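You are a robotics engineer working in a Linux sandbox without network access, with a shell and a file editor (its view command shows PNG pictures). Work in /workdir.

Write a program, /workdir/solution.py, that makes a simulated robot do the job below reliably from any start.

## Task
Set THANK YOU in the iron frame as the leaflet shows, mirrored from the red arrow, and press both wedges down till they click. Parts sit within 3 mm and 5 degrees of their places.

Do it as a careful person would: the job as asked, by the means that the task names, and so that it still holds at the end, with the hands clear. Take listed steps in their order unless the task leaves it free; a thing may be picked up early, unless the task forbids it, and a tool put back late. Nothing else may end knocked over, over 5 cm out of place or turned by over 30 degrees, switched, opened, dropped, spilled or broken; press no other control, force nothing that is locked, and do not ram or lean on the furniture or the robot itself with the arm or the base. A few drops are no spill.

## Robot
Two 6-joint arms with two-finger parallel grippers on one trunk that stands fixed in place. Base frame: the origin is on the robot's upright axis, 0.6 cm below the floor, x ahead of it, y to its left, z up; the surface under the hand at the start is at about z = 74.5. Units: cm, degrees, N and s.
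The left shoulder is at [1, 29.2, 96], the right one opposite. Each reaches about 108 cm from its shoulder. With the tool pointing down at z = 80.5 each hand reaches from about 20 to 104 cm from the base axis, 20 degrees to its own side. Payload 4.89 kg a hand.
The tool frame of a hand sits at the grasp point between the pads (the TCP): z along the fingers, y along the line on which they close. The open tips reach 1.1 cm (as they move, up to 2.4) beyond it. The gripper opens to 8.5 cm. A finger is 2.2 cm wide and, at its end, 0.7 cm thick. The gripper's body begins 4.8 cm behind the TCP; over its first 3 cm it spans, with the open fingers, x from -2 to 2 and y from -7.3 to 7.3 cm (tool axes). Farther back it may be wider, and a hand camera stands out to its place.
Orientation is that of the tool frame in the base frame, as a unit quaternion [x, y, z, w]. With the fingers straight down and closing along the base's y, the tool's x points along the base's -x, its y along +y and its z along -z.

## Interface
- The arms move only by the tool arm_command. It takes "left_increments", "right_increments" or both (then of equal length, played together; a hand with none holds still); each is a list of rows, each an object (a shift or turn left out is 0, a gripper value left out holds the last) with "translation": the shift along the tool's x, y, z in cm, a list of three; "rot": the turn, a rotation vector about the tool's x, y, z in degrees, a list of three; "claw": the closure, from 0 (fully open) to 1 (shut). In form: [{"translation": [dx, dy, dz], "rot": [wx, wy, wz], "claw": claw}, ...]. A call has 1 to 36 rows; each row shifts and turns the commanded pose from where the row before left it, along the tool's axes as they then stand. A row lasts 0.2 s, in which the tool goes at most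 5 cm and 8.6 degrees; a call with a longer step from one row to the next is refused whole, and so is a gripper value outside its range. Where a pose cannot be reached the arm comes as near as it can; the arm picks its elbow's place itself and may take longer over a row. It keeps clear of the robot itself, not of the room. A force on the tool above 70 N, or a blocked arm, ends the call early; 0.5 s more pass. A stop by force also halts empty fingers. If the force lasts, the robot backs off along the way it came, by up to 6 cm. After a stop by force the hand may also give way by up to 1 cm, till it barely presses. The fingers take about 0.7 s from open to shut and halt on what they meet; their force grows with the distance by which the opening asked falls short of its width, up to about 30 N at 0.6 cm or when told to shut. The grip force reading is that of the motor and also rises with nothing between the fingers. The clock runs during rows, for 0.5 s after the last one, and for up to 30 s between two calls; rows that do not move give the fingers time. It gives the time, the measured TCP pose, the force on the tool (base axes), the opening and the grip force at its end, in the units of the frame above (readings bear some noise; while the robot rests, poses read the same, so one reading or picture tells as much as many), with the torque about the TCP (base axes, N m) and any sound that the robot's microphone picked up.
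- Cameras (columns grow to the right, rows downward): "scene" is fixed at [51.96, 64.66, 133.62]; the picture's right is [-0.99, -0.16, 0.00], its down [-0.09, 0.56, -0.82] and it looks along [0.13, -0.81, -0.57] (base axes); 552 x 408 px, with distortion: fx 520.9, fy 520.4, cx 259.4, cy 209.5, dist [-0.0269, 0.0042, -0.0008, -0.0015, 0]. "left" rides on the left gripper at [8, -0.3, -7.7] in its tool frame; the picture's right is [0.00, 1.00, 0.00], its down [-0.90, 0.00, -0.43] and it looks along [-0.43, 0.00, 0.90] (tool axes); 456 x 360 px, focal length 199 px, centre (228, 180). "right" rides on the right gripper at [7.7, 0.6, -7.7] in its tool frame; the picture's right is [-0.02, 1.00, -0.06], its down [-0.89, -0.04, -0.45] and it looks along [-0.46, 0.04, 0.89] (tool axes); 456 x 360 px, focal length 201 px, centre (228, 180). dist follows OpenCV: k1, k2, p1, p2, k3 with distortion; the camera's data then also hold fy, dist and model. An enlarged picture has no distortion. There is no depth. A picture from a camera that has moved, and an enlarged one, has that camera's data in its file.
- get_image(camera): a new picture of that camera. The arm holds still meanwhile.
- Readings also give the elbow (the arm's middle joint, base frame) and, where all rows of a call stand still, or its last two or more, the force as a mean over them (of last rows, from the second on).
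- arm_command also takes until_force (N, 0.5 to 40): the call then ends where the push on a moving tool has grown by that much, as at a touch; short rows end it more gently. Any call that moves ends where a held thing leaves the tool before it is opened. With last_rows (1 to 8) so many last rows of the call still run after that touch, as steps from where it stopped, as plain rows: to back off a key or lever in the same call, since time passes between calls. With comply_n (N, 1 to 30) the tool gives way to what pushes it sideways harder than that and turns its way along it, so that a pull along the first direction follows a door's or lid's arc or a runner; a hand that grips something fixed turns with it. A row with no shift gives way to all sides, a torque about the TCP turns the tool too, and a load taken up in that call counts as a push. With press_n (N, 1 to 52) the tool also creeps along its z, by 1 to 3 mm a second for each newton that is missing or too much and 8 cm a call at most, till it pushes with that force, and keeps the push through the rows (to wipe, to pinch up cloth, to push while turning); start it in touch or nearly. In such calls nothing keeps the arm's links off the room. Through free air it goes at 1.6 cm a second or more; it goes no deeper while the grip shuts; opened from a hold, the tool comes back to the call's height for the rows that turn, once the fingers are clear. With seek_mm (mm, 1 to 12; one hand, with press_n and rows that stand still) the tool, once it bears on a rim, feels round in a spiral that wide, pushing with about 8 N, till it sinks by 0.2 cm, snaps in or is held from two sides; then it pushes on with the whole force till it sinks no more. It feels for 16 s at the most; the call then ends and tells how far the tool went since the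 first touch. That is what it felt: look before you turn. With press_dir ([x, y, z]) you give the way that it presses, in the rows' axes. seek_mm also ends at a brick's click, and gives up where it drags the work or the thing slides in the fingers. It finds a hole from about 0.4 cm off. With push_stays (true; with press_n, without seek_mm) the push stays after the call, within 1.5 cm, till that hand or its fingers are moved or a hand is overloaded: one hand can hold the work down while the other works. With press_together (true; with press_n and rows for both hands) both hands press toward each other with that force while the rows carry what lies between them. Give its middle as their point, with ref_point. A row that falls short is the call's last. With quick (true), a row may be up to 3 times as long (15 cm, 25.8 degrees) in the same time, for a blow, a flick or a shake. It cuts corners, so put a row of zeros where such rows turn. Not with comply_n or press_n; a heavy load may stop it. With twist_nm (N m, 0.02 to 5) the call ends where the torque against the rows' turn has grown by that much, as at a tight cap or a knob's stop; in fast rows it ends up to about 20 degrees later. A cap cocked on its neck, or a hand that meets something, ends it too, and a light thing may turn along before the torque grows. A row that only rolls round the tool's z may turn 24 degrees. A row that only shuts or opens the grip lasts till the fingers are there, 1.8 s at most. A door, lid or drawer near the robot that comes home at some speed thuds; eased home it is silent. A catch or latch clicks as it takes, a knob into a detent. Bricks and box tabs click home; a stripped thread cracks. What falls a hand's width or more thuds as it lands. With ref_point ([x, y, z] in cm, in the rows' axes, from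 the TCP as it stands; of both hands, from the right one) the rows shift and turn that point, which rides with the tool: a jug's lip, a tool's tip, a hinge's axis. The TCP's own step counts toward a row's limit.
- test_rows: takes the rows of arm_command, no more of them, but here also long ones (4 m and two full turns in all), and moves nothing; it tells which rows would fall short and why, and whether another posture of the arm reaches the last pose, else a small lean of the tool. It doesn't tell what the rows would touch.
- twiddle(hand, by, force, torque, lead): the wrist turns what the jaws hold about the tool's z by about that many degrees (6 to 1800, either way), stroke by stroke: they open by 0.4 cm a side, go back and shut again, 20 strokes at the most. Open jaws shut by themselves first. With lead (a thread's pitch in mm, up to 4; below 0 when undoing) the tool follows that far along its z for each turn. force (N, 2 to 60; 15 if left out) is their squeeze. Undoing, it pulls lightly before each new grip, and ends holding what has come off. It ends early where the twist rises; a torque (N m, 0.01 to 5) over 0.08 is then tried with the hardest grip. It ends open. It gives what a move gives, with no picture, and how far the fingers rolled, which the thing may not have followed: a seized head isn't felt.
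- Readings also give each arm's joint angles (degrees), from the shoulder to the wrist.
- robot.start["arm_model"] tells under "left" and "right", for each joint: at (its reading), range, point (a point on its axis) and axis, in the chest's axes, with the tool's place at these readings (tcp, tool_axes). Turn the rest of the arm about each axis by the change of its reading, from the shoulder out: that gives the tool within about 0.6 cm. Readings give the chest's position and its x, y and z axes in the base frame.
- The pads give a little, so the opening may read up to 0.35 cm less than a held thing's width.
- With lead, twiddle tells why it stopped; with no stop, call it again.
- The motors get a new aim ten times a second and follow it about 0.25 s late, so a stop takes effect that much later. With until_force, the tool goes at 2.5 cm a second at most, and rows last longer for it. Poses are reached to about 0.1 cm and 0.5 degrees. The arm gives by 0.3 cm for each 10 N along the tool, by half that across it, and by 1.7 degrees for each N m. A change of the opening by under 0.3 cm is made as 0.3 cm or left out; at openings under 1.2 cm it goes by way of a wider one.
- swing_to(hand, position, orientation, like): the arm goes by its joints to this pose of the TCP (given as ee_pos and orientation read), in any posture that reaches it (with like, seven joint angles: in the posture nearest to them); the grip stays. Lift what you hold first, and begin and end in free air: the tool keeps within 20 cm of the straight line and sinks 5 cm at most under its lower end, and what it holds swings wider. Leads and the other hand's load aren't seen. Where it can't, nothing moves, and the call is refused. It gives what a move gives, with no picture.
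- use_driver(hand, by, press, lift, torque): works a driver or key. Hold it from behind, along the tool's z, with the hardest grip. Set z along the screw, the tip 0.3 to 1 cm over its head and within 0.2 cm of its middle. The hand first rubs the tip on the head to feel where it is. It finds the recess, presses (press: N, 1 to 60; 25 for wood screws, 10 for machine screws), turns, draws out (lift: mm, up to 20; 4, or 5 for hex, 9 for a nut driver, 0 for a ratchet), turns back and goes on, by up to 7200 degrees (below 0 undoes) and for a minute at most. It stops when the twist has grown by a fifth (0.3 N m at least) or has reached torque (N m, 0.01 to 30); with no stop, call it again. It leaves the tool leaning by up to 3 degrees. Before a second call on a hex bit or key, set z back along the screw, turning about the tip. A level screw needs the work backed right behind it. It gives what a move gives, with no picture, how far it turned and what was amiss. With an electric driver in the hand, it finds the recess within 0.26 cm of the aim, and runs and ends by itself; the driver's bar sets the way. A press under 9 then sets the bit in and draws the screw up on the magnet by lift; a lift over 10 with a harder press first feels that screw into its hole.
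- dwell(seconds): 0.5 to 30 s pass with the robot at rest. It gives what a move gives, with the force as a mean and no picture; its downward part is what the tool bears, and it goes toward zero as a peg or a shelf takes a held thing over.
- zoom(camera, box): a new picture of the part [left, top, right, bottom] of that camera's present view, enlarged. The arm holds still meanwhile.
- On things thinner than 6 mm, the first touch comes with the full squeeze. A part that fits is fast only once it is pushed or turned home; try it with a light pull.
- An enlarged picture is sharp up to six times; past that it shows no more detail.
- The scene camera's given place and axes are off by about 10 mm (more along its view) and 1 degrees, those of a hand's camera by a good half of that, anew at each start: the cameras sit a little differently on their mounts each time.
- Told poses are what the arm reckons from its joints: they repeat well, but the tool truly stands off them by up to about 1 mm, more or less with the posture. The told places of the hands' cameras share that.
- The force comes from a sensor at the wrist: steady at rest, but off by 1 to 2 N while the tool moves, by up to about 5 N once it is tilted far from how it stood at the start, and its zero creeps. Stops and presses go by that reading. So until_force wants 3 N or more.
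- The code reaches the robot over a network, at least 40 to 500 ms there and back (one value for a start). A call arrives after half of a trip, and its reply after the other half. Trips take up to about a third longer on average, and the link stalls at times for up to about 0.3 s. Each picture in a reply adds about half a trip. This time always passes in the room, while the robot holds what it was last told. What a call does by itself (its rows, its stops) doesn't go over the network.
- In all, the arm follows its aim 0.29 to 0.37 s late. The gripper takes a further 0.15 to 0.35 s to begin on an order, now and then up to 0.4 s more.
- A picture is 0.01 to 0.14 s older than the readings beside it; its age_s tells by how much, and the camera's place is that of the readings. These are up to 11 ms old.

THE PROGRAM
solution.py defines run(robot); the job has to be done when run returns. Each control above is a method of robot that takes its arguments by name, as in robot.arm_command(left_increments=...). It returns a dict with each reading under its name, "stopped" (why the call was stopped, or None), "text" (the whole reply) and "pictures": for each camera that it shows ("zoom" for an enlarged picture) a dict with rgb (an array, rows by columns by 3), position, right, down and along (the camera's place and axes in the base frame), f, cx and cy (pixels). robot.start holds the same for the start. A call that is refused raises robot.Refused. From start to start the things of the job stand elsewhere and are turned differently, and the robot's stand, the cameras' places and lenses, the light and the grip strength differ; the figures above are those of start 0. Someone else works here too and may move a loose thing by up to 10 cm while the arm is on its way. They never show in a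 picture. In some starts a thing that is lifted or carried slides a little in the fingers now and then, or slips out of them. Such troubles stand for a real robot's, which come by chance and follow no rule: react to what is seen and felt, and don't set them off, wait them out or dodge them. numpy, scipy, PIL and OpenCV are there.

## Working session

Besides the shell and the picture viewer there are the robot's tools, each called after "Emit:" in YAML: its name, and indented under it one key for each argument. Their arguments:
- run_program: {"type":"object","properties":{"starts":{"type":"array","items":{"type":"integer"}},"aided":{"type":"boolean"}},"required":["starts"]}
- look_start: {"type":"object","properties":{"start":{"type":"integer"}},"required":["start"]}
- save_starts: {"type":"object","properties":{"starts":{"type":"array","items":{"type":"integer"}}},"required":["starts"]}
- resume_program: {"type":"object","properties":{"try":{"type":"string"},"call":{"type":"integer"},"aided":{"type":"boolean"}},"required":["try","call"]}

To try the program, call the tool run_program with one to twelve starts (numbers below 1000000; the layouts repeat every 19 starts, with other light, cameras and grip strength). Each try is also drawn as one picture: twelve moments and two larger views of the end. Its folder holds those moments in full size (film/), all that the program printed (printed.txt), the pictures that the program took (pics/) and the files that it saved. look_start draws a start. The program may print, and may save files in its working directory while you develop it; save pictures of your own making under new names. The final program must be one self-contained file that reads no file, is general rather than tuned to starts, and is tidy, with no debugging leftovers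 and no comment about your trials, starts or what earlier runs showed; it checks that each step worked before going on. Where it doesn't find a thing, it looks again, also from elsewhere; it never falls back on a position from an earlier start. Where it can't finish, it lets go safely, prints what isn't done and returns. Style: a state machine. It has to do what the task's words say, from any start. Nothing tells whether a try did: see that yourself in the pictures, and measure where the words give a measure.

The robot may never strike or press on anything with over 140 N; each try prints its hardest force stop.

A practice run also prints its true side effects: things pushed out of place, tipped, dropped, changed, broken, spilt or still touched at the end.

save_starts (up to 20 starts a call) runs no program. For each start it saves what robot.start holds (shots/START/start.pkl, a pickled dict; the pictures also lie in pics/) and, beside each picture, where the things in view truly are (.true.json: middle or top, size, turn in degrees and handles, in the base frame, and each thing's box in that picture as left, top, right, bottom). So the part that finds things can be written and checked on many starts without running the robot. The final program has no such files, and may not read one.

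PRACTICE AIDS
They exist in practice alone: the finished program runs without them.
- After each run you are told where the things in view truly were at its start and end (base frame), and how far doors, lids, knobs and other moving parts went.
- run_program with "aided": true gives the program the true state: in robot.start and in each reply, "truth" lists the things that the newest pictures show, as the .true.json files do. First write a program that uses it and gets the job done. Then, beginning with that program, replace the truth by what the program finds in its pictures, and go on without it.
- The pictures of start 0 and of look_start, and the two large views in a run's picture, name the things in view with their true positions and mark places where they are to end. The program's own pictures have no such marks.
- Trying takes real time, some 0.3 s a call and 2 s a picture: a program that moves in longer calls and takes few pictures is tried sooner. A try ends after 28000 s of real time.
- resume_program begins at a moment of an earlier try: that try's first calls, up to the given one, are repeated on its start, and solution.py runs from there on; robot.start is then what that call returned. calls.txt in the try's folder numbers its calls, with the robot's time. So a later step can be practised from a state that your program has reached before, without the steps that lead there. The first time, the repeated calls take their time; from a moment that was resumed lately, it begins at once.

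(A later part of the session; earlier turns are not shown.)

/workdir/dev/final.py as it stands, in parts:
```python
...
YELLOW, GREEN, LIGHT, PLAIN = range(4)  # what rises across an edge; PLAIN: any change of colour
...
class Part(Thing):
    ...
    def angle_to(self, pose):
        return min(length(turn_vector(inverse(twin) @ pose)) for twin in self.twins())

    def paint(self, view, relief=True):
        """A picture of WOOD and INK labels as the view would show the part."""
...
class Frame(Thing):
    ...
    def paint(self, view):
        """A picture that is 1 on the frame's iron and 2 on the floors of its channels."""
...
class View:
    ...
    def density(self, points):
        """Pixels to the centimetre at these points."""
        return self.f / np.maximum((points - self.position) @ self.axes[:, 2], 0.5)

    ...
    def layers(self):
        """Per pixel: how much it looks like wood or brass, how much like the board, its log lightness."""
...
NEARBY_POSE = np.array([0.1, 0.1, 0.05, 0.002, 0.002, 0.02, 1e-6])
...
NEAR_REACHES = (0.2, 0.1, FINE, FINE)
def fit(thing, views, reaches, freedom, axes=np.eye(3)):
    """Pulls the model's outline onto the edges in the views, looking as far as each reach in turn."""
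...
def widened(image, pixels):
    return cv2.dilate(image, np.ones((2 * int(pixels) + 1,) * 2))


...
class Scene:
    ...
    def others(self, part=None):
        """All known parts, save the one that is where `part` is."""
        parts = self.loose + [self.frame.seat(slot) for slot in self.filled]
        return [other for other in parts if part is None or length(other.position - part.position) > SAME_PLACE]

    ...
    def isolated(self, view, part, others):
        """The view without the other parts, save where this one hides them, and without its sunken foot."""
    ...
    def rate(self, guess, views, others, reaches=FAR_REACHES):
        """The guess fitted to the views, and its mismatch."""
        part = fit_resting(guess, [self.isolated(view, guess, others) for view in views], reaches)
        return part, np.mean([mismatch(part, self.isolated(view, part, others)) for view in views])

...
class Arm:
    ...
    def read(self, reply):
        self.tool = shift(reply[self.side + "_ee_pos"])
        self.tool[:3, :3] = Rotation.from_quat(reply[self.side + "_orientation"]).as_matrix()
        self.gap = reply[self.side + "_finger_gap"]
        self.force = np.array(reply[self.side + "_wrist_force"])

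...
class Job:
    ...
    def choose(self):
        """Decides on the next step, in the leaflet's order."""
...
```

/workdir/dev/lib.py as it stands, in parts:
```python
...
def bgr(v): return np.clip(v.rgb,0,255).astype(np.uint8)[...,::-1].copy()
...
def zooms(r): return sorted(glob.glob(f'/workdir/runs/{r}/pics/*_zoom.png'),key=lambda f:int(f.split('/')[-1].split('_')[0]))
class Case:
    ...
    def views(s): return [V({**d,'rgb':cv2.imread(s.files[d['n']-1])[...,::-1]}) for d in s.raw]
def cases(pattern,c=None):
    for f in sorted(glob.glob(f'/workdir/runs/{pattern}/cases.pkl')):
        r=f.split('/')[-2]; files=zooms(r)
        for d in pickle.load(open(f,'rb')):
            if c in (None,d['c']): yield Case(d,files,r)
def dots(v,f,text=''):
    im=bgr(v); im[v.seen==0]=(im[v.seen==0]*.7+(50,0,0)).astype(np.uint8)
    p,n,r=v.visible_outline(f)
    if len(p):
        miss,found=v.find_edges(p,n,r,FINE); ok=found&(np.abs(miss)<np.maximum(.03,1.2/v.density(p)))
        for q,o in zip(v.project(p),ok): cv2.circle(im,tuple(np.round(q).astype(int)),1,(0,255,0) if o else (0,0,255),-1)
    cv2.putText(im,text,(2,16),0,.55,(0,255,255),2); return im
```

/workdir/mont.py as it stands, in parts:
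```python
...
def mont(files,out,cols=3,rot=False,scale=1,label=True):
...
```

```bash
cd /workdir; sed -n 38,78p runs/024_start23/log.txt; cat > tmp/a1.py <<'E'
exec(open('/workdir/dev/lib.py').read())
ims=[]
for run,ns in (('024_start23',(69,77)),):
    print(len(zooms(run)))
    for c in cases(run,'confirm'):
        if c.n in ns:
            part,w=c.S.rate(c.part,c.views,c.S.others(c.part))
            print(c.n,w,part.position-c.part.position,part.angle_to(c.part.pose))
            ims+=[bgr(c.views[0]),dots(c.views[0],c.part,'known'),dots(c.views[0],part,'fit')]
    for c in cases(run,'recognise'):
        if c.n==76:
            ims+=[bgr(v) for v in c.views];break
cv2.imwrite('tmp/o.png',mont(ims,3,420) if 0 else mont(ims))
E
cat mont.py; python3 tmp/a1.py
```

```text
[pick] #126 t=313 pic=55 cpu=29 H left 2.917 slot [76.46 35.46 75.44] [-0.55  0.    2.19] [0. 0. 0.]
    mismatch rate H 0.046 q 0.936 pic 56 in frame [-31.17   8.3   -0.51]
    feel False way 2.59 went 2.54 F [-0.8 -0.2  1.5] 
      #134 {'stopped': 'stopped in row 5 (left hand): the held thing left the tool; the commanded pose is now the measure
PRINT Setback in bring: stopped in row 5 (left hand): the held thing left the tool; the commanded pose is now the measured one
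[recover] #134 t=334 pic=56 cpu=29
    frame q 0.969 moved [-0.02  0.04  0.03] -0.020 pic 58
    recognise 2 wedge 0.252 0.021 [74.32 30.1  76.18] tilt 90 pic 62
    recognise 2 H 0.027 0.160 [74.4  29.47 76.11] tilt 90 pic 62
    recognise 2 L 0.048 0.259 [74.71 20.76 75.45] tilt 0 pic 66
[pick] #156 t=381 pic=66 cpu=36 H left 18.434 STOP [74.4  29.47 76.11] [-0.   -2.22 -0.  ] [-69.28 -69.28 -69.28]
    mismatch rate H 0.020 q 0.931 pic 67 in frame [-25.05   6.56   0.17]
    feel False way 2.52 went 2.53 F [-0.8  0.3  0.4] 
[set_down] #162 t=397 pic=67 cpu=36
    mismatch measure_grasp H 0.020 q 0.841 pic 68 in frame [ 16.22 -10.55   4.79]
    grasp change [-0.05 -0.03  0.07] [ 0.    0.01 -0.29] gap 2.75/2.75
    feel False way 2.20 went 2.29 F [-0.9 -0.1  1. ] 
    feel True way 1.10 went 0.77 F [-1.1 -0.4  1.5] 
[pick] #169 t=414 pic=68 cpu=37 H right 13.145 STOP [ 54.85 -10.73  76.17] [-0.   -1.26  2.18] [-23.51 -23.51 -87.75]
    mismatch rate H 0.236 q 0.871 pic 69 in frame [ 16.33 -10.6    0.09]
PRINT Setback in pick: the H does not lie as it did
[recover] #172 t=426 pic=69 cpu=37
    frame q 0.864 moved [ 0.   -0.03 -0.03] -0.074 pic 71
    recognise 2 wedge 0.302 0.004 [ 55.05 -10.82  75.5 ] tilt 0 pic 75
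    recognise 2 H 0.139 0.044 [ 54.85 -10.84  76.11] tilt 90 pic 75
    recognise 3 H 0.115 0.059 [ 54.85 -10.84  76.11] tilt 90 pic 76
[pick] #189 t=464 pic=76 cpu=43 H right 13.204 STOP [ 54.85 -10.84  76.11] [0.   1.26 2.18] [ 23.51 -23.51  87.75]
    mismatch rate H 0.241 q 0.877 pic 77 in frame [ 16.33 -10.52   0.08]
PRINT Setback in pick: the H does not lie as it did
[recover] #191 t=474 pic=77 cpu=43
    frame q 0.864 moved [ 0.02  0.01 -0.01] -0.013 pic 79
    recognise 2 wedge 0.281 0.007 [ 54.5  -10.39  76.14] tilt 90 pic 83
    recognise 2 H 0.118 0.064 [ 54.84 -10.83  76.14] tilt 90 pic 83
[pick] #206 t=506 pic=83 cpu=47 H right 13.162 STOP [ 54.84 -10.83  76.14] [0.   1.26 2.18] [ 23.51 -23.51  87.75]
    mismatch rate H 0.232 q 0.912 pic 84 in frame [ 16.29 -10.54   0.12]
PRINT Setback in pick: the H does not lie as it did
[recover] #208 t=517 pic=84 cpu=47
    frame q 0.876 moved [-0.  0. -0.] -0.025 pic 86
    recognise 2 wedge 0.295 0.012 [ 54.51 -10.36  76.13] tilt 90 pic 90
    recognise 2 H 0.134 0.044 [ 54.84 -10.83  76.11] tilt 90 pic 90
    recognise 3 H 0.111 0.059 [ 54.84 -10.83  76.12] tilt 90 pic 91
import sys,cv2,numpy as np
def mont(files,out,cols=3,rot=False,scale=1,label=True):
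    ims=[]
    for f in files:
        im=cv2.imread(f) if isinstance(f,str) else f
        if rot: im=im[::-1,::-1].copy()
        if scale!=1: im=cv2.resize(im,None,fx=scale,fy=scale,interpolation=cv2.INTER_CUBIC if scale>1 else cv2.INTER_AREA)
        if isinstance(f,str) and label: cv2.putText(im,f.split('/')[-1][:-4],(2,12),0,.45,(0,255,255),1)
        ims.append(im)
    h=max(i.shape[0] for i in ims); w=max(i.shape[1] for i in ims)
    rows=(len(ims)+cols-1)//cols
    M=np.zeros((rows*h,cols*w,3),np.uint8)
    for k,i in enumerate(ims): M[k//cols*h:k//cols*h+i.shape[0],k%cols*w:k%cols*w+i.shape[1]]=i
    cv2.imwrite(out,M)
if __name__=='__main__':
    mont(sys.argv[4:],sys.argv[1],int(sys.argv[2]),scale=abs(float(sys.argv[3])),rot=float(sys.argv[3])<0)
147
69 0.23633711080692402 [-0.1  -0.1  -0.08] 0.0017825278114044917
77 0.24095186281736847 [-0.08  0.03 -0.05] 0.4965304102952984Traceback (most recent call last):
  File "/workdir/tmp/a1.py", line 13, in <module>
    cv2.imwrite('tmp/o.png',mont(ims,3,420) if 0 else mont(ims))
                                                      ~~~~^^^^^
TypeError: mont() missing 1 required positional argument: 'out'
```

```bash
cd /workdir; sed -i 's/^cv2.imwrite.*/mont([cv2.resize(i,None,fx=400\/max(i.shape),fy=400\/max(i.shape)) for i in ims],"tmp\/o.png",3)/' tmp/a1.py; python3 tmp/a1.py
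```

```text
147
69 0.23633711080692402 [-0.1  -0.1  -0.08] 0.0017825278114044917
77 0.24095186281736847 [-0.08  0.03 -0.05] 0.4965304102952984
```

View /workdir/tmp/o.png

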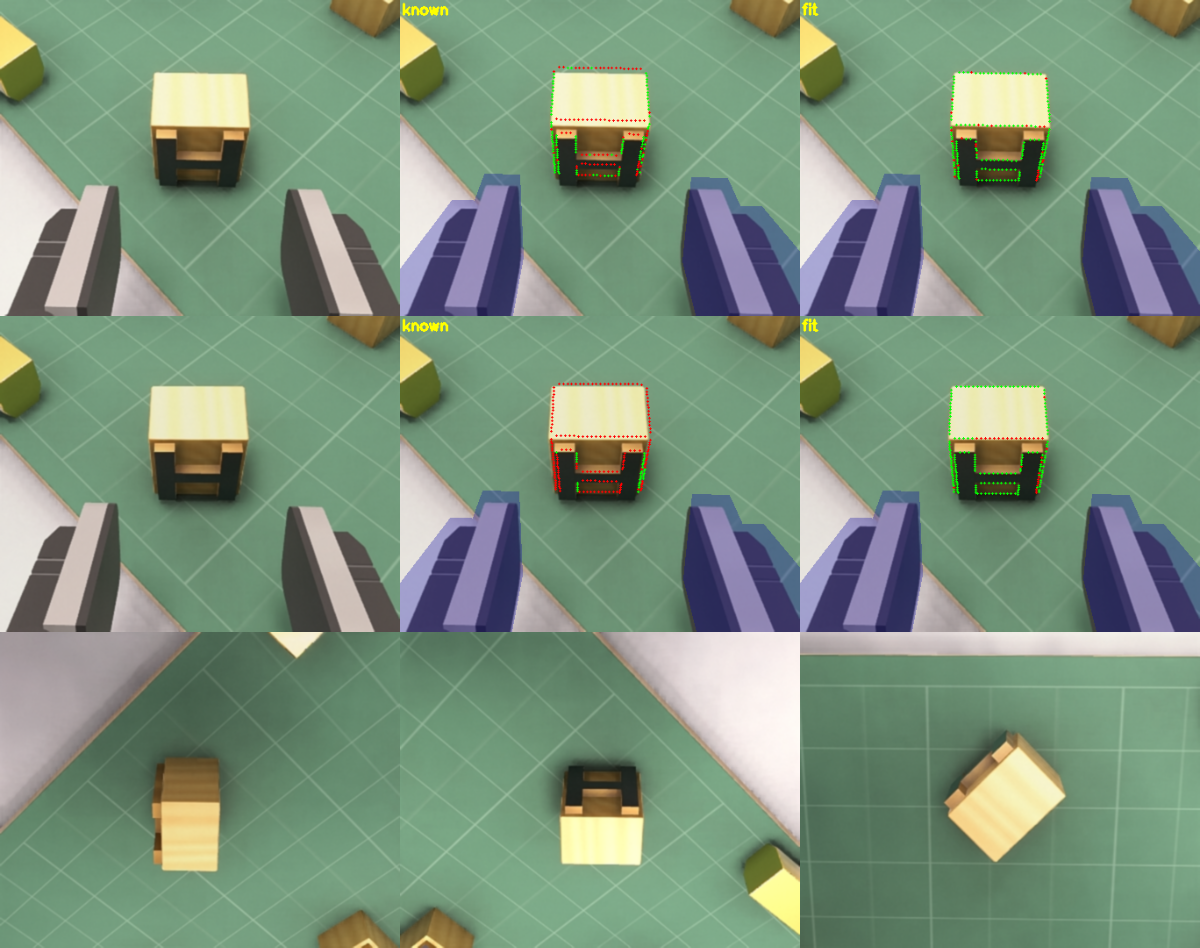

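```bash
cd /workdir; grep -n "PRINT" runs/024_start25/log.txt | head; cat > tmp/a1.py <<'E'
exec(open('/workdir/dev/lib.py').read())
def wrongmap(part,view):
    part = fit(part, [view], NEAR_REACHES, NEARBY_POSE)
    labels = part.paint(view)
    rim = widened(labels, 0.25 * view.density(part.position)) > 0
    yellow, green = view.layers[..., YELLOW], view.layers[..., GREEN]
    wrong = np.choose(labels, [np.maximum(2 * yellow - 1, 0) * rim, np.maximum(1 - 2 * yellow, green), np.maximum(yellow, green)])*view.seen
    im=bgr(view)//3
    for l in range(3): im[...,l]=np.maximum(im[...,l],wrong*255*(labels==l))
    return im
ims=[]
for run,ns in eval(sys.argv[1]):
    for c in cases(run,'confirm'):
        if c.n in ns:
            part,w=c.S.rate(c.part,c.views,c.S.others(c.part))
            v=c.S.isolated(c.views[0],part,c.S.others(c.part))
            print(c.n,w,part.position-c.part.position,part.angle_to(c.part.pose), v.white)
            ims+=[bgr(c.views[0]),dots(v,part,'fit %d'%c.n),wrongmap(part,v)]
            L=part.paint(v); print('ink',np.median(v.rgb[L==2],axis=0))
mont([cv2.resize(i,None,fx=400/max(i.shape),fy=400/max(i.shape)) for i in ims],"tmp/o.png",3)
E
grep -B14 -m2 "A does not lie" runs/024_start25/log.txt
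```

```text
55:PRINT Setback in bring: TEST DROP at [-9.74 -4.07  0.  ]
62:PRINT Setback in pick: the A does not lie as it did
69:PRINT Setback in pick: the A does not lie as it did
76:PRINT Setback in pick: the A does not lie as it did
83:PRINT Setback in pick: the A does not lie as it did
90:PRINT Setback in pick: the A does not lie as it did
97:PRINT Setback in pick: the A does not lie as it did
104:PRINT Setback in pick: the A does not lie as it did
111:PRINT Setback in pick: the A does not lie as it did
119:PRINT Setback in pick: the A does not lie as it did
    feel False way 0.48 went 0.46 F [ 1.2  0.8 -1.1] [-0.01  0.01  0.25]
[check_seat] #148 t=294 pic=59 cpu=28
    mismatch rate H 0.045 q 0.824 pic 60 in frame [4.47 2.78 0.03]
    seated H True [ 0.01 -0.04  0.03] [-0.    0.    0.29]
[pick] #149 t=294 pic=60 cpu=28 A left 2.380 slot [62.58 36.34 75.35] [ 0.   -0.    2.17] [  -0.   -0. -180.]
    mismatch rate A 0.051 q 0.836 pic 61 in frame [-28.78  -3.6   -0.5 ]
    feel False way 2.86 went 2.93 F [0.4 0.2 0.1] 
PRINT Setback in bring: TEST DROP at [-9.74 -4.07  0.  ]
[recover] #158 t=318 pic=61 cpu=28
    frame q 0.830 moved [-0.   -0.03  0.07] -0.041 pic 63
    recognise 2 wedge 0.285 0.007 [66.38 20.47 76.11] tilt 90 pic 69
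    recognise 2 A 0.116 0.036 [67.03 20.65 75.91] tilt 90 pic 69
[pick] #176 t=350 pic=69 cpu=35 A left 13.121 STOP [67.03 20.65 75.91] [ 1.24 -0.    2.14] [ -46.59   -0.   -173.87]
    mismatch rate A 0.235 q 0.746 pic 70 in frame [-12.5   -2.59  -0.08]
PRINT Setback in pick: the A does not lie as it did
[recover] #178 t=360 pic=70 cpu=35
    frame q 0.836 moved [-0.01 -0.01  0.  ] -0.000 pic 72
    recognise 2 wedge 0.283 0.001 [66.97 20.7  76.84] tilt 90 pic 76
    recognise 2 A 0.119 0.033 [67.02 20.66 75.91] tilt 90 pic 76
[pick] #193 t=388 pic=76 cpu=40 A left 13.120 STOP [67.02 20.66 75.91] [ 1.24 -0.    2.14] [ -46.59   -0.   -173.87]
    mismatch rate A 0.230 q 0.832 pic 77 in frame [-12.48  -2.56  -0.06]
PRINT Setback in pick: the A does not lie as it did
```

```bash
cd /workdir; grep -n "does not lie" -B2 runs/024_start31/log.txt runs/024_start20/log.txt | head -20; python3 tmp/a1.py "[('024_start23',(69,)),('024_start25',(70,))]"
```

```text
runs/024_start31/log.txt-36-[pick] #122 t=249 pic=55 cpu=31 H right 2.981 slot [75.67 -1.54 75.52] [-0.55  0.    2.19] [0. 0. 0.]
runs/024_start31/log.txt-37-    mismatch rate H 1.150 q 0.000 pic 56 in frame [-19.99   4.16  -0.51]
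runs/024_start31/log.txt:38:PRINT Setback in pick: the H does not lie as it did
--
runs/024_start31/log.txt-76-[pick] #177 t=357 pic=73 cpu=39 H right 13.503 STOP [ 72.69 -35.86  76.2 ] [0.   1.26 2.18] [ 23.51 -23.51  87.75]
runs/024_start31/log.txt-77-    mismatch rate H 0.224 q 0.841 pic 74 in frame [13.89  9.72  0.18]
runs/024_start31/log.txt:78:PRINT Setback in pick: the H does not lie as it did
--
runs/024_start31/log.txt-83-[pick] #194 t=391 pic=80 cpu=43 H right 13.508 STOP [ 72.73 -35.81  76.15] [0.   1.26 2.18] [ 23.51 -23.51  87.75]
runs/024_start31/log.txt-84-    mismatch rate H 0.226 q 0.857 pic 81 in frame [13.9   9.71  0.15]
runs/024_start31/log.txt:85:PRINT Setback in pick: the H does not lie as it did
--
runs/024_start31/log.txt-238-[pick] #410 t=770 pic=140 cpu=61 U right 13.563 STOP [ 55.   -32.41  75.92] [ 1.24 -0.    2.16] [ -46.59   -0.   -173.87]
runs/024_start31/log.txt-239-    mismatch rate U 0.262 q 0.624 pic 141 in frame [15.24 -8.28 -0.06]
runs/024_start31/log.txt:240:PRINT Setback in pick: the U does not lie as it did
69 0.23633711080692402 [-0.1  -0.1  -0.08] 0.0017825278114044917 [1.05 0.98 0.97]
ink [33.52 39.53 32.2 ]
70 0.23511878977446352 [-0.04  0.07  0.01] 0.39637873933625384 [1.04 1.   0.96]
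ink [27.68 32.94 24.91]
```

View /workdir/tmp/o.png

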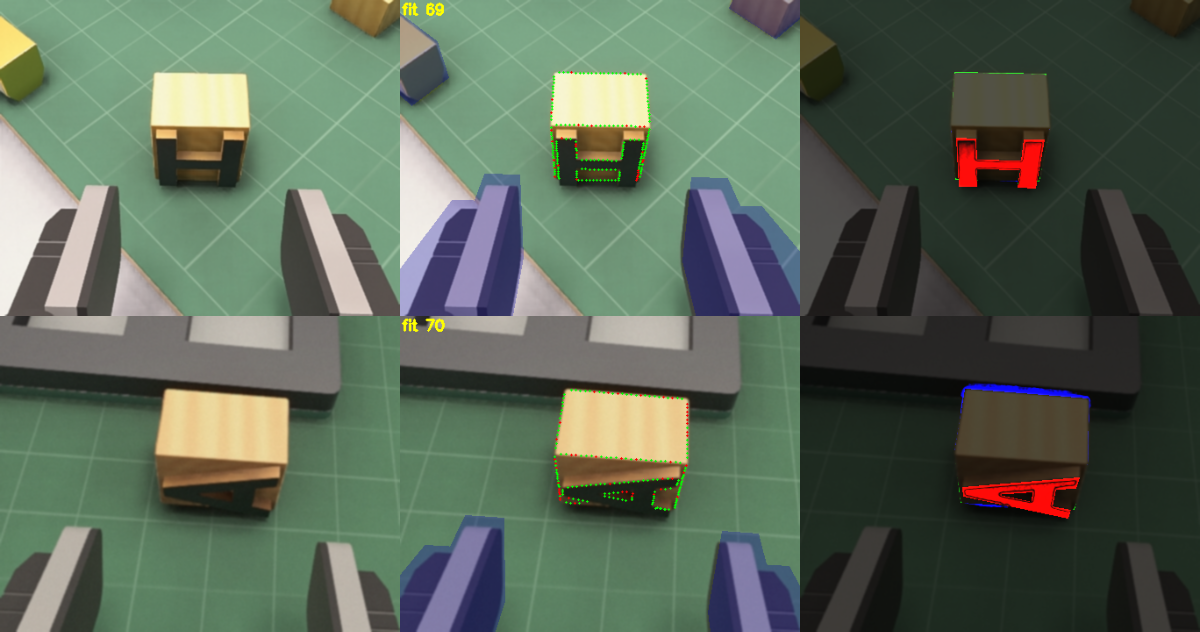

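```bash
cd /workdir; grep -n -A70 "TEST DROP" runs/024_start20/log.txt | cut -c1-190 | head -120
```

```text
39:PRINT Setback in bring: TEST DROP at [-2.69 -7.43  0.  ]
40-[recover] #136 t=276 pic=56 cpu=26
41-    frame q 0.853 moved [-0.   -0.04 -0.02] 0.082 pic 58
42-    recognise 2 wedge 0.251 0.012 [52.98  0.66 74.79] tilt 90 pic 62
43-    recognise 2 H 0.235 0.019 [51.88  0.47 75.22] tilt 180 pic 62
44-    recognise 3 H 0.226 0.004 [52.15  4.04 75.61] tilt 90 pic 63
45-    recognise 4 wedge 0.219 0.002 [52.06  4.54 74.77] tilt 90 pic 64
46-    recognise 5 wedge 0.208 0.007 [52.27  4.8  74.74] tilt 90 pic 65
47-    recognise 2 wedge 0.260 0.004 [50.82  9.39 74.77] tilt 90 pic 67
48-    recognise 2 H 0.218 0.000 [50.03  9.14 75.22] tilt 180 pic 67
49-    recognise 3 H 0.207 0.003 [51.31  9.14 75.25] tilt 180 pic 68
50-    recognise 4 H 0.193 0.016 [51.35  9.18 75.23] tilt 180 pic 69
51-    recognise 5 H 0.215 0.001 [50.52  9.05 75.2 ] tilt 180 pic 70
52-    recognise 2 wedge 0.256 0.009 [53.4  -0.5  74.78] tilt 90 pic 72
53-    recognise 3 wedge 0.235 0.007 [53.79 -0.15 75.01] tilt 180 pic 73
54-    recognise 4 wedge 0.224 0.011 [53.77 -0.16 75.02] tilt 180 pic 74
55-    recognise 5 wedge 0.286 0.001 [53.77 -0.15 75.  ] tilt 180 pic 75
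56-    recognise 2 wedge 0.254 0.017 [53.69 -3.89 74.82] tilt 90 pic 77
57-    recognise 3 wedge 0.259 0.001 [53.57  0.14 74.78] tilt 90 pic 78
58-    recognise 4 wedge 0.244 0.003 [53.57  0.14 74.78] tilt 90 pic 79
59-    recognise 5 wedge 0.395 0.002 [53.57  0.14 74.78] tilt 90 pic 80
60-    recognise 2 wedge 0.216 0.030 [61.99  5.6  75.64] tilt 0 pic 82
61-    recognise 3 wedge 0.217 0.017 [62.02  5.63 75.64] tilt 0 pic 83
62-    recognise 4 wedge 0.219 0.067 [61.95  5.66 75.73] tilt 0 pic 84
63-    recognise 5 wedge 0.256 0.020 [61.99  5.6  75.65] tilt 0 pic 85
64-    recognise 2 wedge 0.208 0.046 [62.    5.59 75.64] tilt 0 pic 89
65-    recognise 3 wedge 0.217 0.027 [62.02  5.61 75.65] tilt 0 pic 90
66-    recognise 4 wedge 0.246 0.037 [62.    5.62 75.66] tilt 0 pic 91
67-    recognise 5 wedge 0.262 0.017 [62.02  5.6  75.62] tilt 0 pic 92
68-[pick] #211 t=506 pic=92 cpu=86 H left 24.804 STOP [50.52  9.05 75.2 ] [-0.   -2.17 -1.25] [-90.73 -90.73 -52.38]
69-    mismatch rate H 0.208 q 0.252 pic 93 in frame [ -7.43 -24.25  -1.03]
70-    feel False way 2.46 went 2.51 F [-1.6 -2.8  1.4] 
71-PRINT Setback in pick: the fingers did not get hold of the H
72-[recover] #216 t=520 pic=93 cpu=87
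73-    frame q 0.861 moved [-0.01 -0.    0.01] 0.028 pic 95
74-    recognise 2 wedge 0.251 0.008 [46.78 16.67 74.77] tilt 90 pic 99
75-    recognise 2 H 0.212 0.002 [46.15 16.49 75.25] tilt 180 pic 99
76-    recognise 3 H 0.200 0.027 [47.11 16.48 75.22] tilt 180 pic 100
77-    recognise 4 H 0.197 0.024 [47.15 16.49 75.21] tilt 180 pic 101
78-    recognise 5 H 0.198 0.018 [47.17 16.51 75.22] tilt 180 pic 102
79-    recognise 2 wedge 0.197 0.001 [43.78 17.04 74.78] tilt 90 pic 104
80-    recognise 3 wedge 0.375 0.000 [45.88 21.29 74.79] tilt 90 pic 105
81-    recognise 4 wedge 0.327 0.005 [45.58 21.07 75.6 ] tilt 90 pic 106
82-    recognise 5 wedge 0.297 0.001 [45.29 21.54 74.79] tilt 90 pic 107
83-    recognise 2 wedge 0.238 0.024 [47.37 12.06 74.78] tilt 90 pic 109
84-    recognise 3 wedge 0.250 0.006 [48.43 11.37 74.78] tilt 90 pic 110
85-    recognise 4 wedge 0.245 0.003 [48.29 11.33 74.79] tilt 90 pic 111
86-    recognise 5 wedge 0.235 0.000 [48.37 10.36 74.86] tilt 0 pic 112
87-    recognise 2 wedge 0.264 0.001 [47.86  8.02 74.92] tilt 0 pic 114
88-    recognise 3 wedge 0.247 0.007 [49.06  7.48 74.79] tilt 90 pic 115
89-    recognise 4 wedge 0.245 0.002 [49.53  7.23 74.78] tilt 90 pic 116
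90-    recognise 5 wedge 0.230 0.003 [49.5   4.7  74.74] tilt 90 pic 117
91-    recognise 2 wedge 0.255 0.021 [50.04  1.37 74.81] tilt 90 pic 119
92-    recognise 3 wedge 0.242 0.004 [49.45  5.19 74.76] tilt 90 pic 120
93-    recognise 4 wedge 0.242 0.004 [50.3   1.75 74.78] tilt 90 pic 121
94-    recognise 5 wedge 0.241 0.001 [48.98  6.19 74.78] tilt 90 pic 122
95-    recognise 2 wedge 0.265 0.001 [50.19 -4.36 74.91] tilt 0 pic 124
96-    recognise 3 wedge 0.253 0.014 [50.55 -1.18 74.76] tilt 90 pic 125
97-    recognise 4 wedge 0.238 0.008 [51.03 -1.36 74.77] tilt 90 pic 126
98-    recognise 5 wedge 0.390 0.006 [51.03 -1.36 74.77] tilt 90 pic 127
99-    recognise 2 wedge 0.212 0.031 [61.98  5.59 75.64] tilt 0 pic 129
100-    recognise 3 wedge 0.216 0.006 [61.99  5.62 75.65] tilt 0 pic 130
101-    recognise 4 wedge 0.232 0.041 [61.96  5.65 75.71] tilt 0 pic 131
102-    recognise 5 wedge 0.255 0.015 [62.    5.6  75.63] tilt 0 pic 132
103-[pick] #298 t=778 pic=132 cpu=153 H left 24.526 STOP [47.17 16.51 75.22] [-0.   -2.17 -1.25] [-90.73 -90.73 -52.38]
104-    mismatch rate H 0.147 q 0.340 pic 133 in frame [-15.68 -25.95  -1.03]
105-    feel False way 2.53 went 2.51 F [-1.7 -2.4  1.2] 
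106-PRINT Setback in pick: the fingers did not get hold of the H
107-[recover] #303 t=794 pic=133 cpu=153
108-    frame q 0.864 moved [-0.   -0.02 -0.  ] -0.043 pic 135
109-    recognise 2 sprig 0.397 0.012 [46.93 26.3  74.88] tilt 0 pic 139
```

```bash
cd /workdir; grep -n "PRINT\|^\[pick\|sprig\| E " runs/024_start31/log.txt | cut -c1-190 | head -70
```

```text
9:    recognise 2 sprig 0.046 0.188 [ 50.32 -20.06  75.37] tilt 14 pic 30
10:    recognise 2 E 0.032 0.110 [ 62.89 -34.95  75.62] tilt 0 pic 32
20:[pick] #103 t=219 pic=50 cpu=30 T right 2.162 slot [58.24  3.83 75.54] [-0.    0.    2.19] [0. 0. 0.]
36:[pick] #122 t=249 pic=55 cpu=31 H right 2.981 slot [75.67 -1.54 75.52] [-0.55  0.    2.19] [0. 0. 0.]
38:PRINT Setback in pick: the H does not lie as it did
42:[pick] #137 t=274 pic=62 cpu=32 H right 2.891 slot [70.56  3.59 75.51] [-0.55  0.    2.19] [  -0.   -0. -180.]
45:PRINT Setback in bring: TEST DROP at [-0.75  5.45  0.  ]
50:[pick] #164 t=327 pic=71 cpu=37 H right 18.460 STOP [ 75.58 -22.52  76.18] [0.   2.22 0.  ] [ 69.28  69.28 -69.28]
76:[pick] #177 t=357 pic=73 cpu=39 H right 13.503 STOP [ 72.69 -35.86  76.2 ] [0.   1.26 2.18] [ 23.51 -23.51  87.75]
78:PRINT Setback in pick: the H does not lie as it did
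83:[pick] #194 t=391 pic=80 cpu=43 H right 13.508 STOP [ 72.73 -35.81  76.15] [0.   1.26 2.18] [ 23.51 -23.51  87.75]
85:PRINT Setback in pick: the H does not lie as it did
90:[pick] #211 t=426 pic=87 cpu=47 H right 13.507 STOP [ 72.72 -35.82  76.19] [0.   1.26 2.18] [ 23.51 -23.51  87.75]
98:[pick] #224 t=459 pic=89 cpu=47 H right 2.691 slot [ 72.69 -35.86  75.53] [0.55 0.   2.19] [0. 0. 0.]
114:[pick] #242 t=487 pic=94 cpu=47 A right 3.498 slot [81.41  6.73 75.52] [-0.55  0.    2.19] [0. 0. 0.]
130:[pick] #263 t=520 pic=99 cpu=48 N right 2.128 slot [ 53.19 -49.1   75.53] [-0.    0.    2.19] [0. 0. 0.]
146:[pick] #284 t=553 pic=104 cpu=48 K right 2.732 slot [57.93 -5.07 75.52] [-0.55  0.    2.19] [  -0.   -0. -180.]
162:[pick] #302 t=581 pic=109 cpu=49 Y right 2.478 slot [ 52.88 -42.31  75.56] [ 0.   -0.    2.19] [  -0.   -0. -180.]
179:[pick] #325 t=614 pic=114 cpu=49 O right 4.467 slot [ 70.22 -58.9   74.74] [-0.    0.    2.49] [0. 0. 0.]
184:PRINT Setback in bring: stopped in row 9 (right hand): the held thing left the tool; the commanded pose is now the measured one
188:[pick] #350 t=660 pic=123 cpu=51 O right 2.739 slot [ 66.57 -45.91  75.52] [-0.    0.    2.19] [0. 0. 0.]
204:[pick] #368 t=686 pic=128 cpu=51 U right 4.834 slot [ 82.71 -16.36  75.4 ] [ 0.04 -0.    2.26] [ -23.49   -0.   -178.46]
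207:PRINT Setback in bring: TEST DROP at [ 7.26 -0.17  0.  ]
213:[pick] #397 t=742 pic=138 cpu=59 U right 19.909 STOP [ 64.73 -33.46  75.93] [ 2.19  0.   -0.55] [ 0. 90.  0.]
238:[pick] #410 t=770 pic=140 cpu=61 U right 13.563 STOP [ 55.   -32.41  75.92] [ 1.24 -0.    2.16] [ -46.59   -0.   -173.87]
240:PRINT Setback in pick: the U does not lie as it did
245:[pick] #427 t=804 pic=147 cpu=65 U right 15.423 STOP [ 54.98 -32.64  75.89] [2.16 0.   1.24] [ 0. 60.  0.]
254:[pick] #440 t=834 pic=149 cpu=65 U right 3.025 slot [ 55.   -32.41  75.53] [-0.    0.    2.19] [0. 0. 0.]
298:    recognise 2 sprig 0.269 0.001 [54.5  32.87 76.43] tilt 90 pic 160
299:    recognise 3 sprig 0.328 0.002 [55.92 34.5  75.43] tilt 90 pic 161
300:    recognise 4 sprig 0.422 0.004 [55.95 34.49 75.41] tilt 90 pic 162
301:    recognise 5 sprig 0.398 0.000 [57.09 34.24 75.06] tilt 180 pic 163
303:    recognise 2 sprig 0.219 0.000 [52.94 26.2  75.06] tilt 180 pic 165
304:    recognise 3 sprig 0.349 0.001 [52.55 26.19 76.44] tilt 90 pic 166
313:    recognise 2 sprig 0.227 0.000 [ 42.34 -23.78  75.07] tilt 180 pic 179
314:    recognise 3 sprig 0.236 0.002 [ 41.31 -23.36  75.42] tilt 90 pic 180
315:    recognise 4 sprig 0.288 0.000 [ 42.33 -23.74  75.07] tilt 180 pic 181
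316:    recognise 5 sprig 0.304 0.000 [ 42.35 -23.74  75.07] tilt 180 pic 182
318:    recognise 2 sprig 0.238 0.000 [ 41.93 -20.91  75.42] tilt 90 pic 184
319:    recognise 3 sprig 0.242 0.001 [ 41.94 -20.89  75.41] tilt 90 pic 185
320:    recognise 4 sprig 0.284 0.000 [ 41.73 -21.29  75.07] tilt 180 pic 186
321:    recognise 5 sprig 0.293 0.000 [ 41.73 -21.29  75.07] tilt 180 pic 187
323:    recognise 2 sprig 0.232 0.000 [ 41.61 -17.64  75.07] tilt 180 pic 189
324:    recognise 3 sprig 0.242 0.004 [ 42.41 -19.06  75.43] tilt 90 pic 190
325:    recognise 4 sprig 0.287 0.000 [ 42.38 -18.83  75.02] tilt 180 pic 191
326:    recognise 5 sprig 0.295 0.000 [ 42.19 -19.48  75.08] tilt 180 pic 192
328:    recognise 2 sprig 0.226 0.004 [ 44.04 -12.55  75.4 ] tilt 90 pic 194
329:    recognise 3 sprig 0.237 0.003 [ 44.04 -12.56  75.4 ] tilt 90 pic 195
330:    recognise 4 sprig 0.277 0.000 [ 43.33 -14.76  75.13] tilt 180 pic 196
331:    recognise 5 sprig 0.285 0.000 [ 43.31 -14.71  75.19] tilt 180 pic 197
333:    recognise 2 sprig 0.236 0.000 [46.04 -8.49 75.07] tilt 180 pic 199
334:    recognise 3 sprig 0.247 0.002 [45.26 -7.78 75.42] tilt 90 pic 200
335:    recognise 4 sprig 0.264 0.000 [45.28 -8.78 75.06] tilt 180 pic 201
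336:    recognise 5 sprig 0.291 0.000 [44.9  -9.15 75.44] tilt 90 pic 202
338:    recognise 2 sprig 0.241 0.002 [45.98 -4.71 75.42] tilt 90 pic 204
339:    recognise 3 sprig 0.243 0.000 [45.8  -5.08 75.06] tilt 180 pic 205
340:    recognise 4 sprig 0.432 0.000 [45.8  -5.08 75.06] tilt 180 pic 206
341:    recognise 5 sprig 0.415 0.000 [45.8  -5.08 75.06] tilt 180 pic 207
343:    recognise 2 sprig 0.187 0.000 [ 33.48 -54.59  75.08] tilt 180 pic 213
344:    recognise 3 sprig 0.219 0.001 [ 34.13 -51.44  76.44] tilt 90 pic 214
349:    recognise 2 sprig 0.266 0.000 [54.82 34.53 75.11] tilt 180 pic 222
350:    recognise 3 sprig 0.313 0.007 [55.9  34.49 75.44] tilt 90 pic 223
351:    recognise 4 sprig 0.414 0.010 [55.98 34.48 75.42] tilt 90 pic 224
352:    recognise 5 sprig 0.401 0.000 [57.08 34.25 75.07] tilt 180 pic 225
354:    recognise 2 sprig 0.207 0.000 [52.87 26.04 75.06] tilt 180 pic 227
355:    recognise 3 sprig 0.341 0.003 [52.55 25.97 76.43] tilt 90 pic 228
359:    recognise 2 sprig 0.255 0.000 [47.41  0.29 75.08] tilt 180 pic 232
365:    recognise 2 sprig 0.231 0.000 [ 42.61 -23.2   75.06] tilt 180 pic 243
366:    recognise 3 sprig 0.284 0.001 [ 42.21 -23.52  75.42] tilt 90 pic 244
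367:    recognise 4 sprig 0.313 0.000 [ 42.52 -23.73  75.08] tilt 180 pic 245
```

```bash
cd /workdir; cat > tmp/a2.py <<'E'
exec(open('/workdir/dev/lib.py').read())
run=sys.argv[1]; Z=zooms(run); print(len(Z))
ims=[]
for n in eval(sys.argv[2]):
    i=cv2.imread(Z[n-1]); i=cv2.resize(i,None,fx=400/max(i.shape),fy=400/max(i.shape)); cv2.putText(i,str(n),(2,16),0,.6,(0,255,255),2); ims.append(i)
mont(ims,"tmp/o.png",4)
E
python3 tmp/a2.py 024_start20 "[59,60,61,62,66,67,81,82,83,84,85,93]"; sed -n 262,300p runs/024_start31/log.txt | cut -c1-150;  sed -n 238,246p runs/024_start31/log.txt | cut -c1-150
```

```text
241
    feel False way 1.60 went 1.58 F [-0.2  0.2  0.2] [-0.57  0.02  1.36]
    frame q 0.900 moved [ 0.1   0.01 -0.02] -0.155 pic 153
    settle 0 [ 0.09 -0.   -0.05] [-0.28  0.2  -0.2 ]
    feel False way 1.13 went 1.05 F [ 0.5  0.6 -0.3] [-0.68  0.03  0.3 ]
    feel False way 0.71 went 0.64 F [ 0.9  3.8 -0.4] [-0.05  0.    0.31]
[check_seat] #456 t=859 pic=153 cpu=66
    mismatch rate U 0.057 q 0.797 pic 154 in frame [ 0.55 -2.65  0.03]
    seated U True [-0.09 -0.03  0.03] [-0.    0.    0.33]
[inspect] #457 t=859 pic=154 cpu=66
    frame q 0.995 moved [-0.11 -0.01  0.06] 0.077 pic 156
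    mismatch rate T 0.112 q 0.782 pic 156 in frame [ 6.63  2.63 -0.03]
    mismatch rate T 0.074 q 0.782 pic 156 in frame [ 6.63  2.63 -0.03]
    seated T True [-0.03  0.01 -0.03] [-0.   -0.    0.56]
    mismatch rate H 0.108 q 0.753 pic 156 in frame [ 4.16  2.59 -0.05]
    mismatch rate H 0.093 q 0.753 pic 156 in frame [ 4.16  2.59 -0.05]
    seated H True [ 0.01 -0.03 -0.05] [-0.   -0.    0.11]
    mismatch rate A 0.083 q 0.789 pic 156 in frame [ 1.29  2.63 -0.04]
    mismatch rate A 0.102 q 0.789 pic 156 in frame [ 1.29  2.63 -0.04]
    seated A True [ 0.03  0.01 -0.04] [-0.  -0.   0.2]
    mismatch rate N 0.079 q 0.789 pic 156 in frame [-1.76  2.54 -0.05]
    mismatch rate N 0.103 q 0.789 pic 156 in frame [-1.76  2.54 -0.05]
    seated N True [ 0.07 -0.09 -0.05] [-0.   -0.    0.02]
    mismatch rate K 0.106 q 0.774 pic 156 in frame [-4.75  2.6  -0.02]
    mismatch rate K 0.109 q 0.774 pic 156 in frame [-4.75  2.6  -0.02]
    seated K True [-0.03 -0.03 -0.02] [-0.   -0.    0.53]
    mismatch rate Y 0.104 q 0.871 pic 156 in frame [ 6.57 -2.61 -0.03]
    mismatch rate Y 0.065 q 0.871 pic 156 in frame [ 6.57 -2.61 -0.03]
    seated Y True [ 0.01  0.01 -0.03] [-0.   -0.    0.13]
    mismatch rate O 0.097 q 0.776 pic 156 in frame [ 3.71 -2.66 -0.03]
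    mismatch rate O 0.091 q 0.776 pic 156 in frame [ 3.71 -2.66 -0.03]
    seated O True [ 0.04 -0.03 -0.03] [-0.   -0.   -0.08]
    mismatch rate U 0.076 q 0.794 pic 156 in frame [ 0.66 -2.65 -0.04]
    mismatch rate U 0.083 q 0.794 pic 156 in frame [ 0.66 -2.65 -0.04]
    seated U True [ 0.02 -0.02 -0.04] [-0.  -0.   0.2]
[search] #461 t=865 pic=156 cpu=66
    recognise 2 wedge 0.273 0.010 [56.41 31.27 74.84] tilt 180 pic 160
    recognise 2 sprig 0.269 0.001 [54.5  32.87 76.43] tilt 90 pic 160
    recognise 3 sprig 0.328 0.002 [55.92 34.5  75.43] tilt 90 pic 161
    recognise 4 sprig 0.422 0.004 [55.95 34.49 75.41] tilt 90 pic 162
[pick] #410 t=770 pic=140 cpu=61 U right 13.563 STOP [ 55.   -32.41  75.92] [ 1.24 -0.    2.16] [ -46.59   -0.   -173.87]
    mismatch rate U 0.262 q 0.624 pic 141 in frame [15.24 -8.28 -0.06]
PRINT Setback in pick: the U does not lie as it did
[recover] #412 t=778 pic=141 cpu=61
    frame q 0.998 moved [0.02 0.02 0.  ] -0.049 pic 143
    recognise 2 wedge 0.164 0.002 [ 54.99 -32.53  75.4 ] tilt 90 pic 147
    recognise 2 U 0.076 0.034 [ 54.98 -32.64  75.89] tilt 90 pic 147
[pick] #427 t=804 pic=147 cpu=65 U right 15.423 STOP [ 54.98 -32.64  75.89] [2.16 0.   1.24] [ 0. 60.  0.]
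    mismatch rate U 0.151 q 0.809 pic 148 in frame [15.24 -8.22 -0.1 ]
```

View /workdir/tmp/o.png

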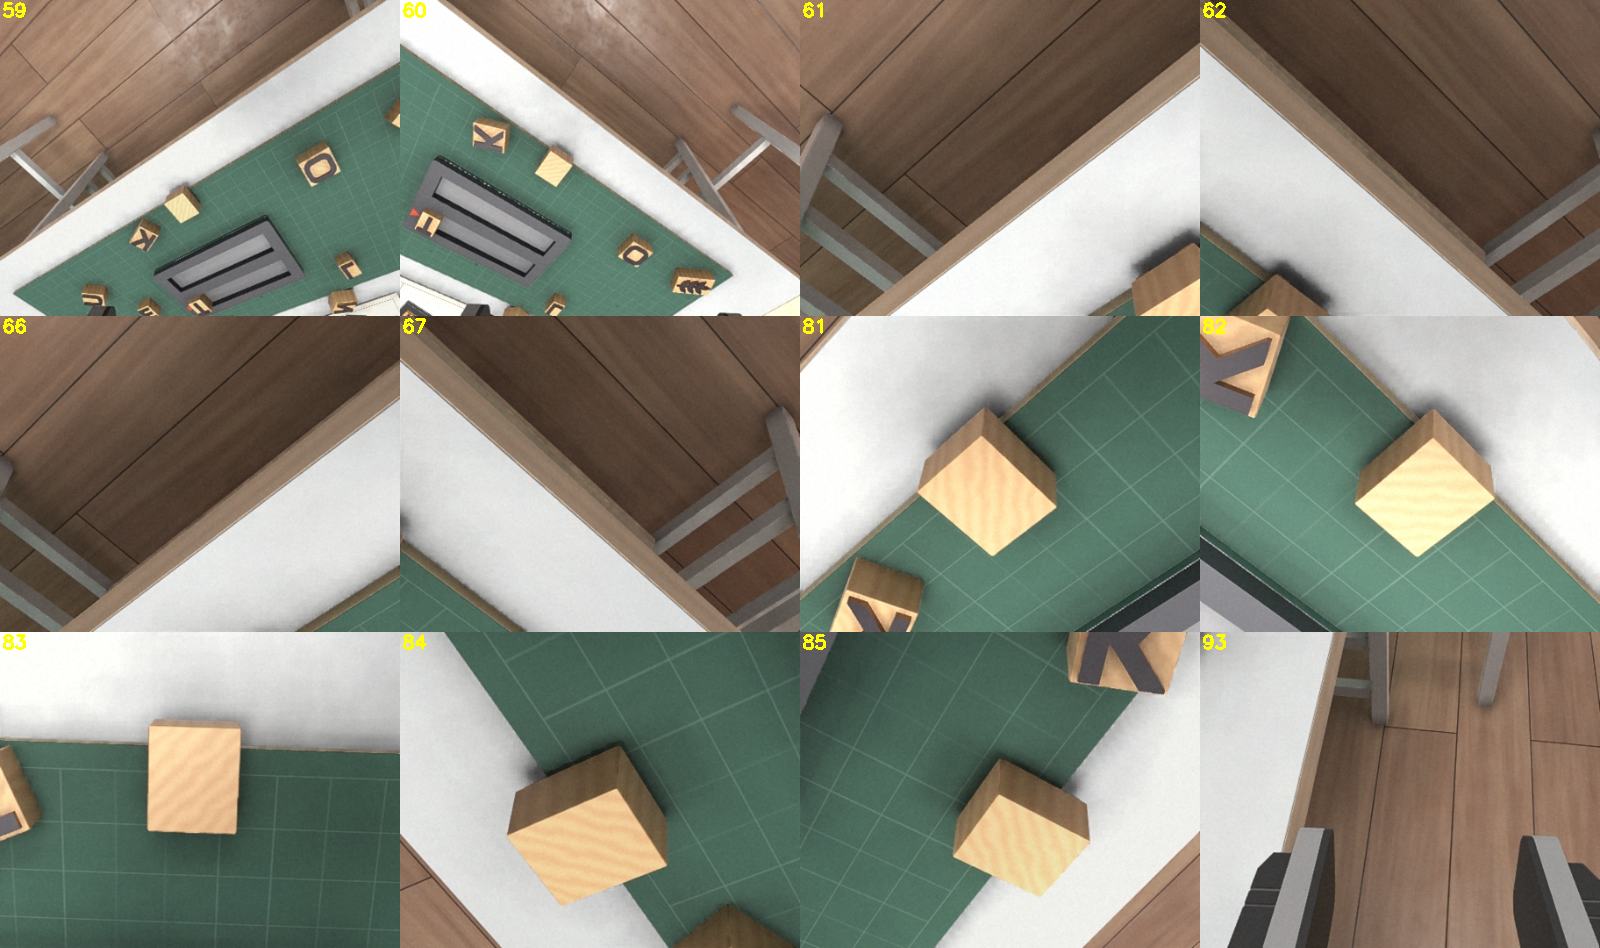

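```bash
cd /workdir; cat > tmp/a3.py <<'E'
exec(open('/workdir/dev/lib.py').read())
run='024_start31'; print(len(zooms(run)), zooms(run)[:2])
ims=[]
for c in cases(run,'stock'):
    print(c.n,c.by,[p.kind for p in c.S.loose])
E
python3 tmp/a3.py; tail -3 runs/024_start31/log.txt; ls shots | head -30; python3 mont.py tmp/o.png 5 0.55 $(for s in $(seq 0 18); do ls shots/$s/pics/*scene.png; done)
```

```text
318 ['/workdir/runs/024_start31/pics/004_zoom.png', '/workdir/runs/024_start31/pics/006_zoom.png']
22 survey []
60 recover ['Y', 'N', 'sprig', 'E', 'K', 'O', 'wedge', 'wedge', 'L', 'U', 'A']
67 recover ['Y', 'N', 'sprig', 'E', 'K', 'O', 'wedge', 'wedge', 'L', 'U', 'A']
69 recover ['Y', 'N', 'sprig', 'E', 'K', 'O', 'wedge', 'wedge', 'L', 'U', 'A']
78 recover ['Y', 'N', 'sprig', 'E', 'K', 'O', 'wedge', 'wedge', 'L', 'U', 'A']
85 recover ['Y', 'N', 'sprig', 'E', 'K', 'O', 'wedge', 'wedge', 'L', 'U', 'A']
119 recover ['sprig', 'E', 'wedge', 'wedge', 'L', 'U']
123 recover ['sprig', 'E', 'wedge', 'wedge', 'L', 'U', 'O']
133 recover ['sprig', 'E', 'wedge', 'wedge', 'L']
135 recover ['sprig', 'E', 'wedge', 'wedge', 'L']
145 recover ['sprig', 'E', 'wedge', 'wedge', 'L']
158 search ['E', 'wedge', 'wedge', 'L']
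175 search ['E', 'wedge', 'wedge', 'L']
177 search ['E', 'wedge', 'wedge', 'L']
209 search ['E', 'wedge', 'wedge', 'L']
211 search ['E', 'wedge', 'wedge', 'L']
218 search ['E', 'wedge', 'wedge', 'L']
220 search []
237 search []
241 search ['L']
275 search ['L', 'E']
281 search ['L', 'E', 'wedge', 'wedge']
288 search ['L', 'E', 'wedge', 'wedge']
290 search []
307 search []
311 search ['L']
    recognise 5 sprig 0.313 0.003 [ 41.29 -23.35  75.42] tilt 90 pic 316
    recognise 2 wedge 0.265 0.015 [ 43.29 -19.65  74.66] tilt 90 pic 318
    recognise 2 sprig 0.232 0.002 [ 42.78 -17.51  75.44] tilt 90 pic 318
0
1
10
11
12
13
14
15
16
17
18
19
2
20
21
22
23
24
25
26
27
28
29
3
30
31
32
33
34
35
```

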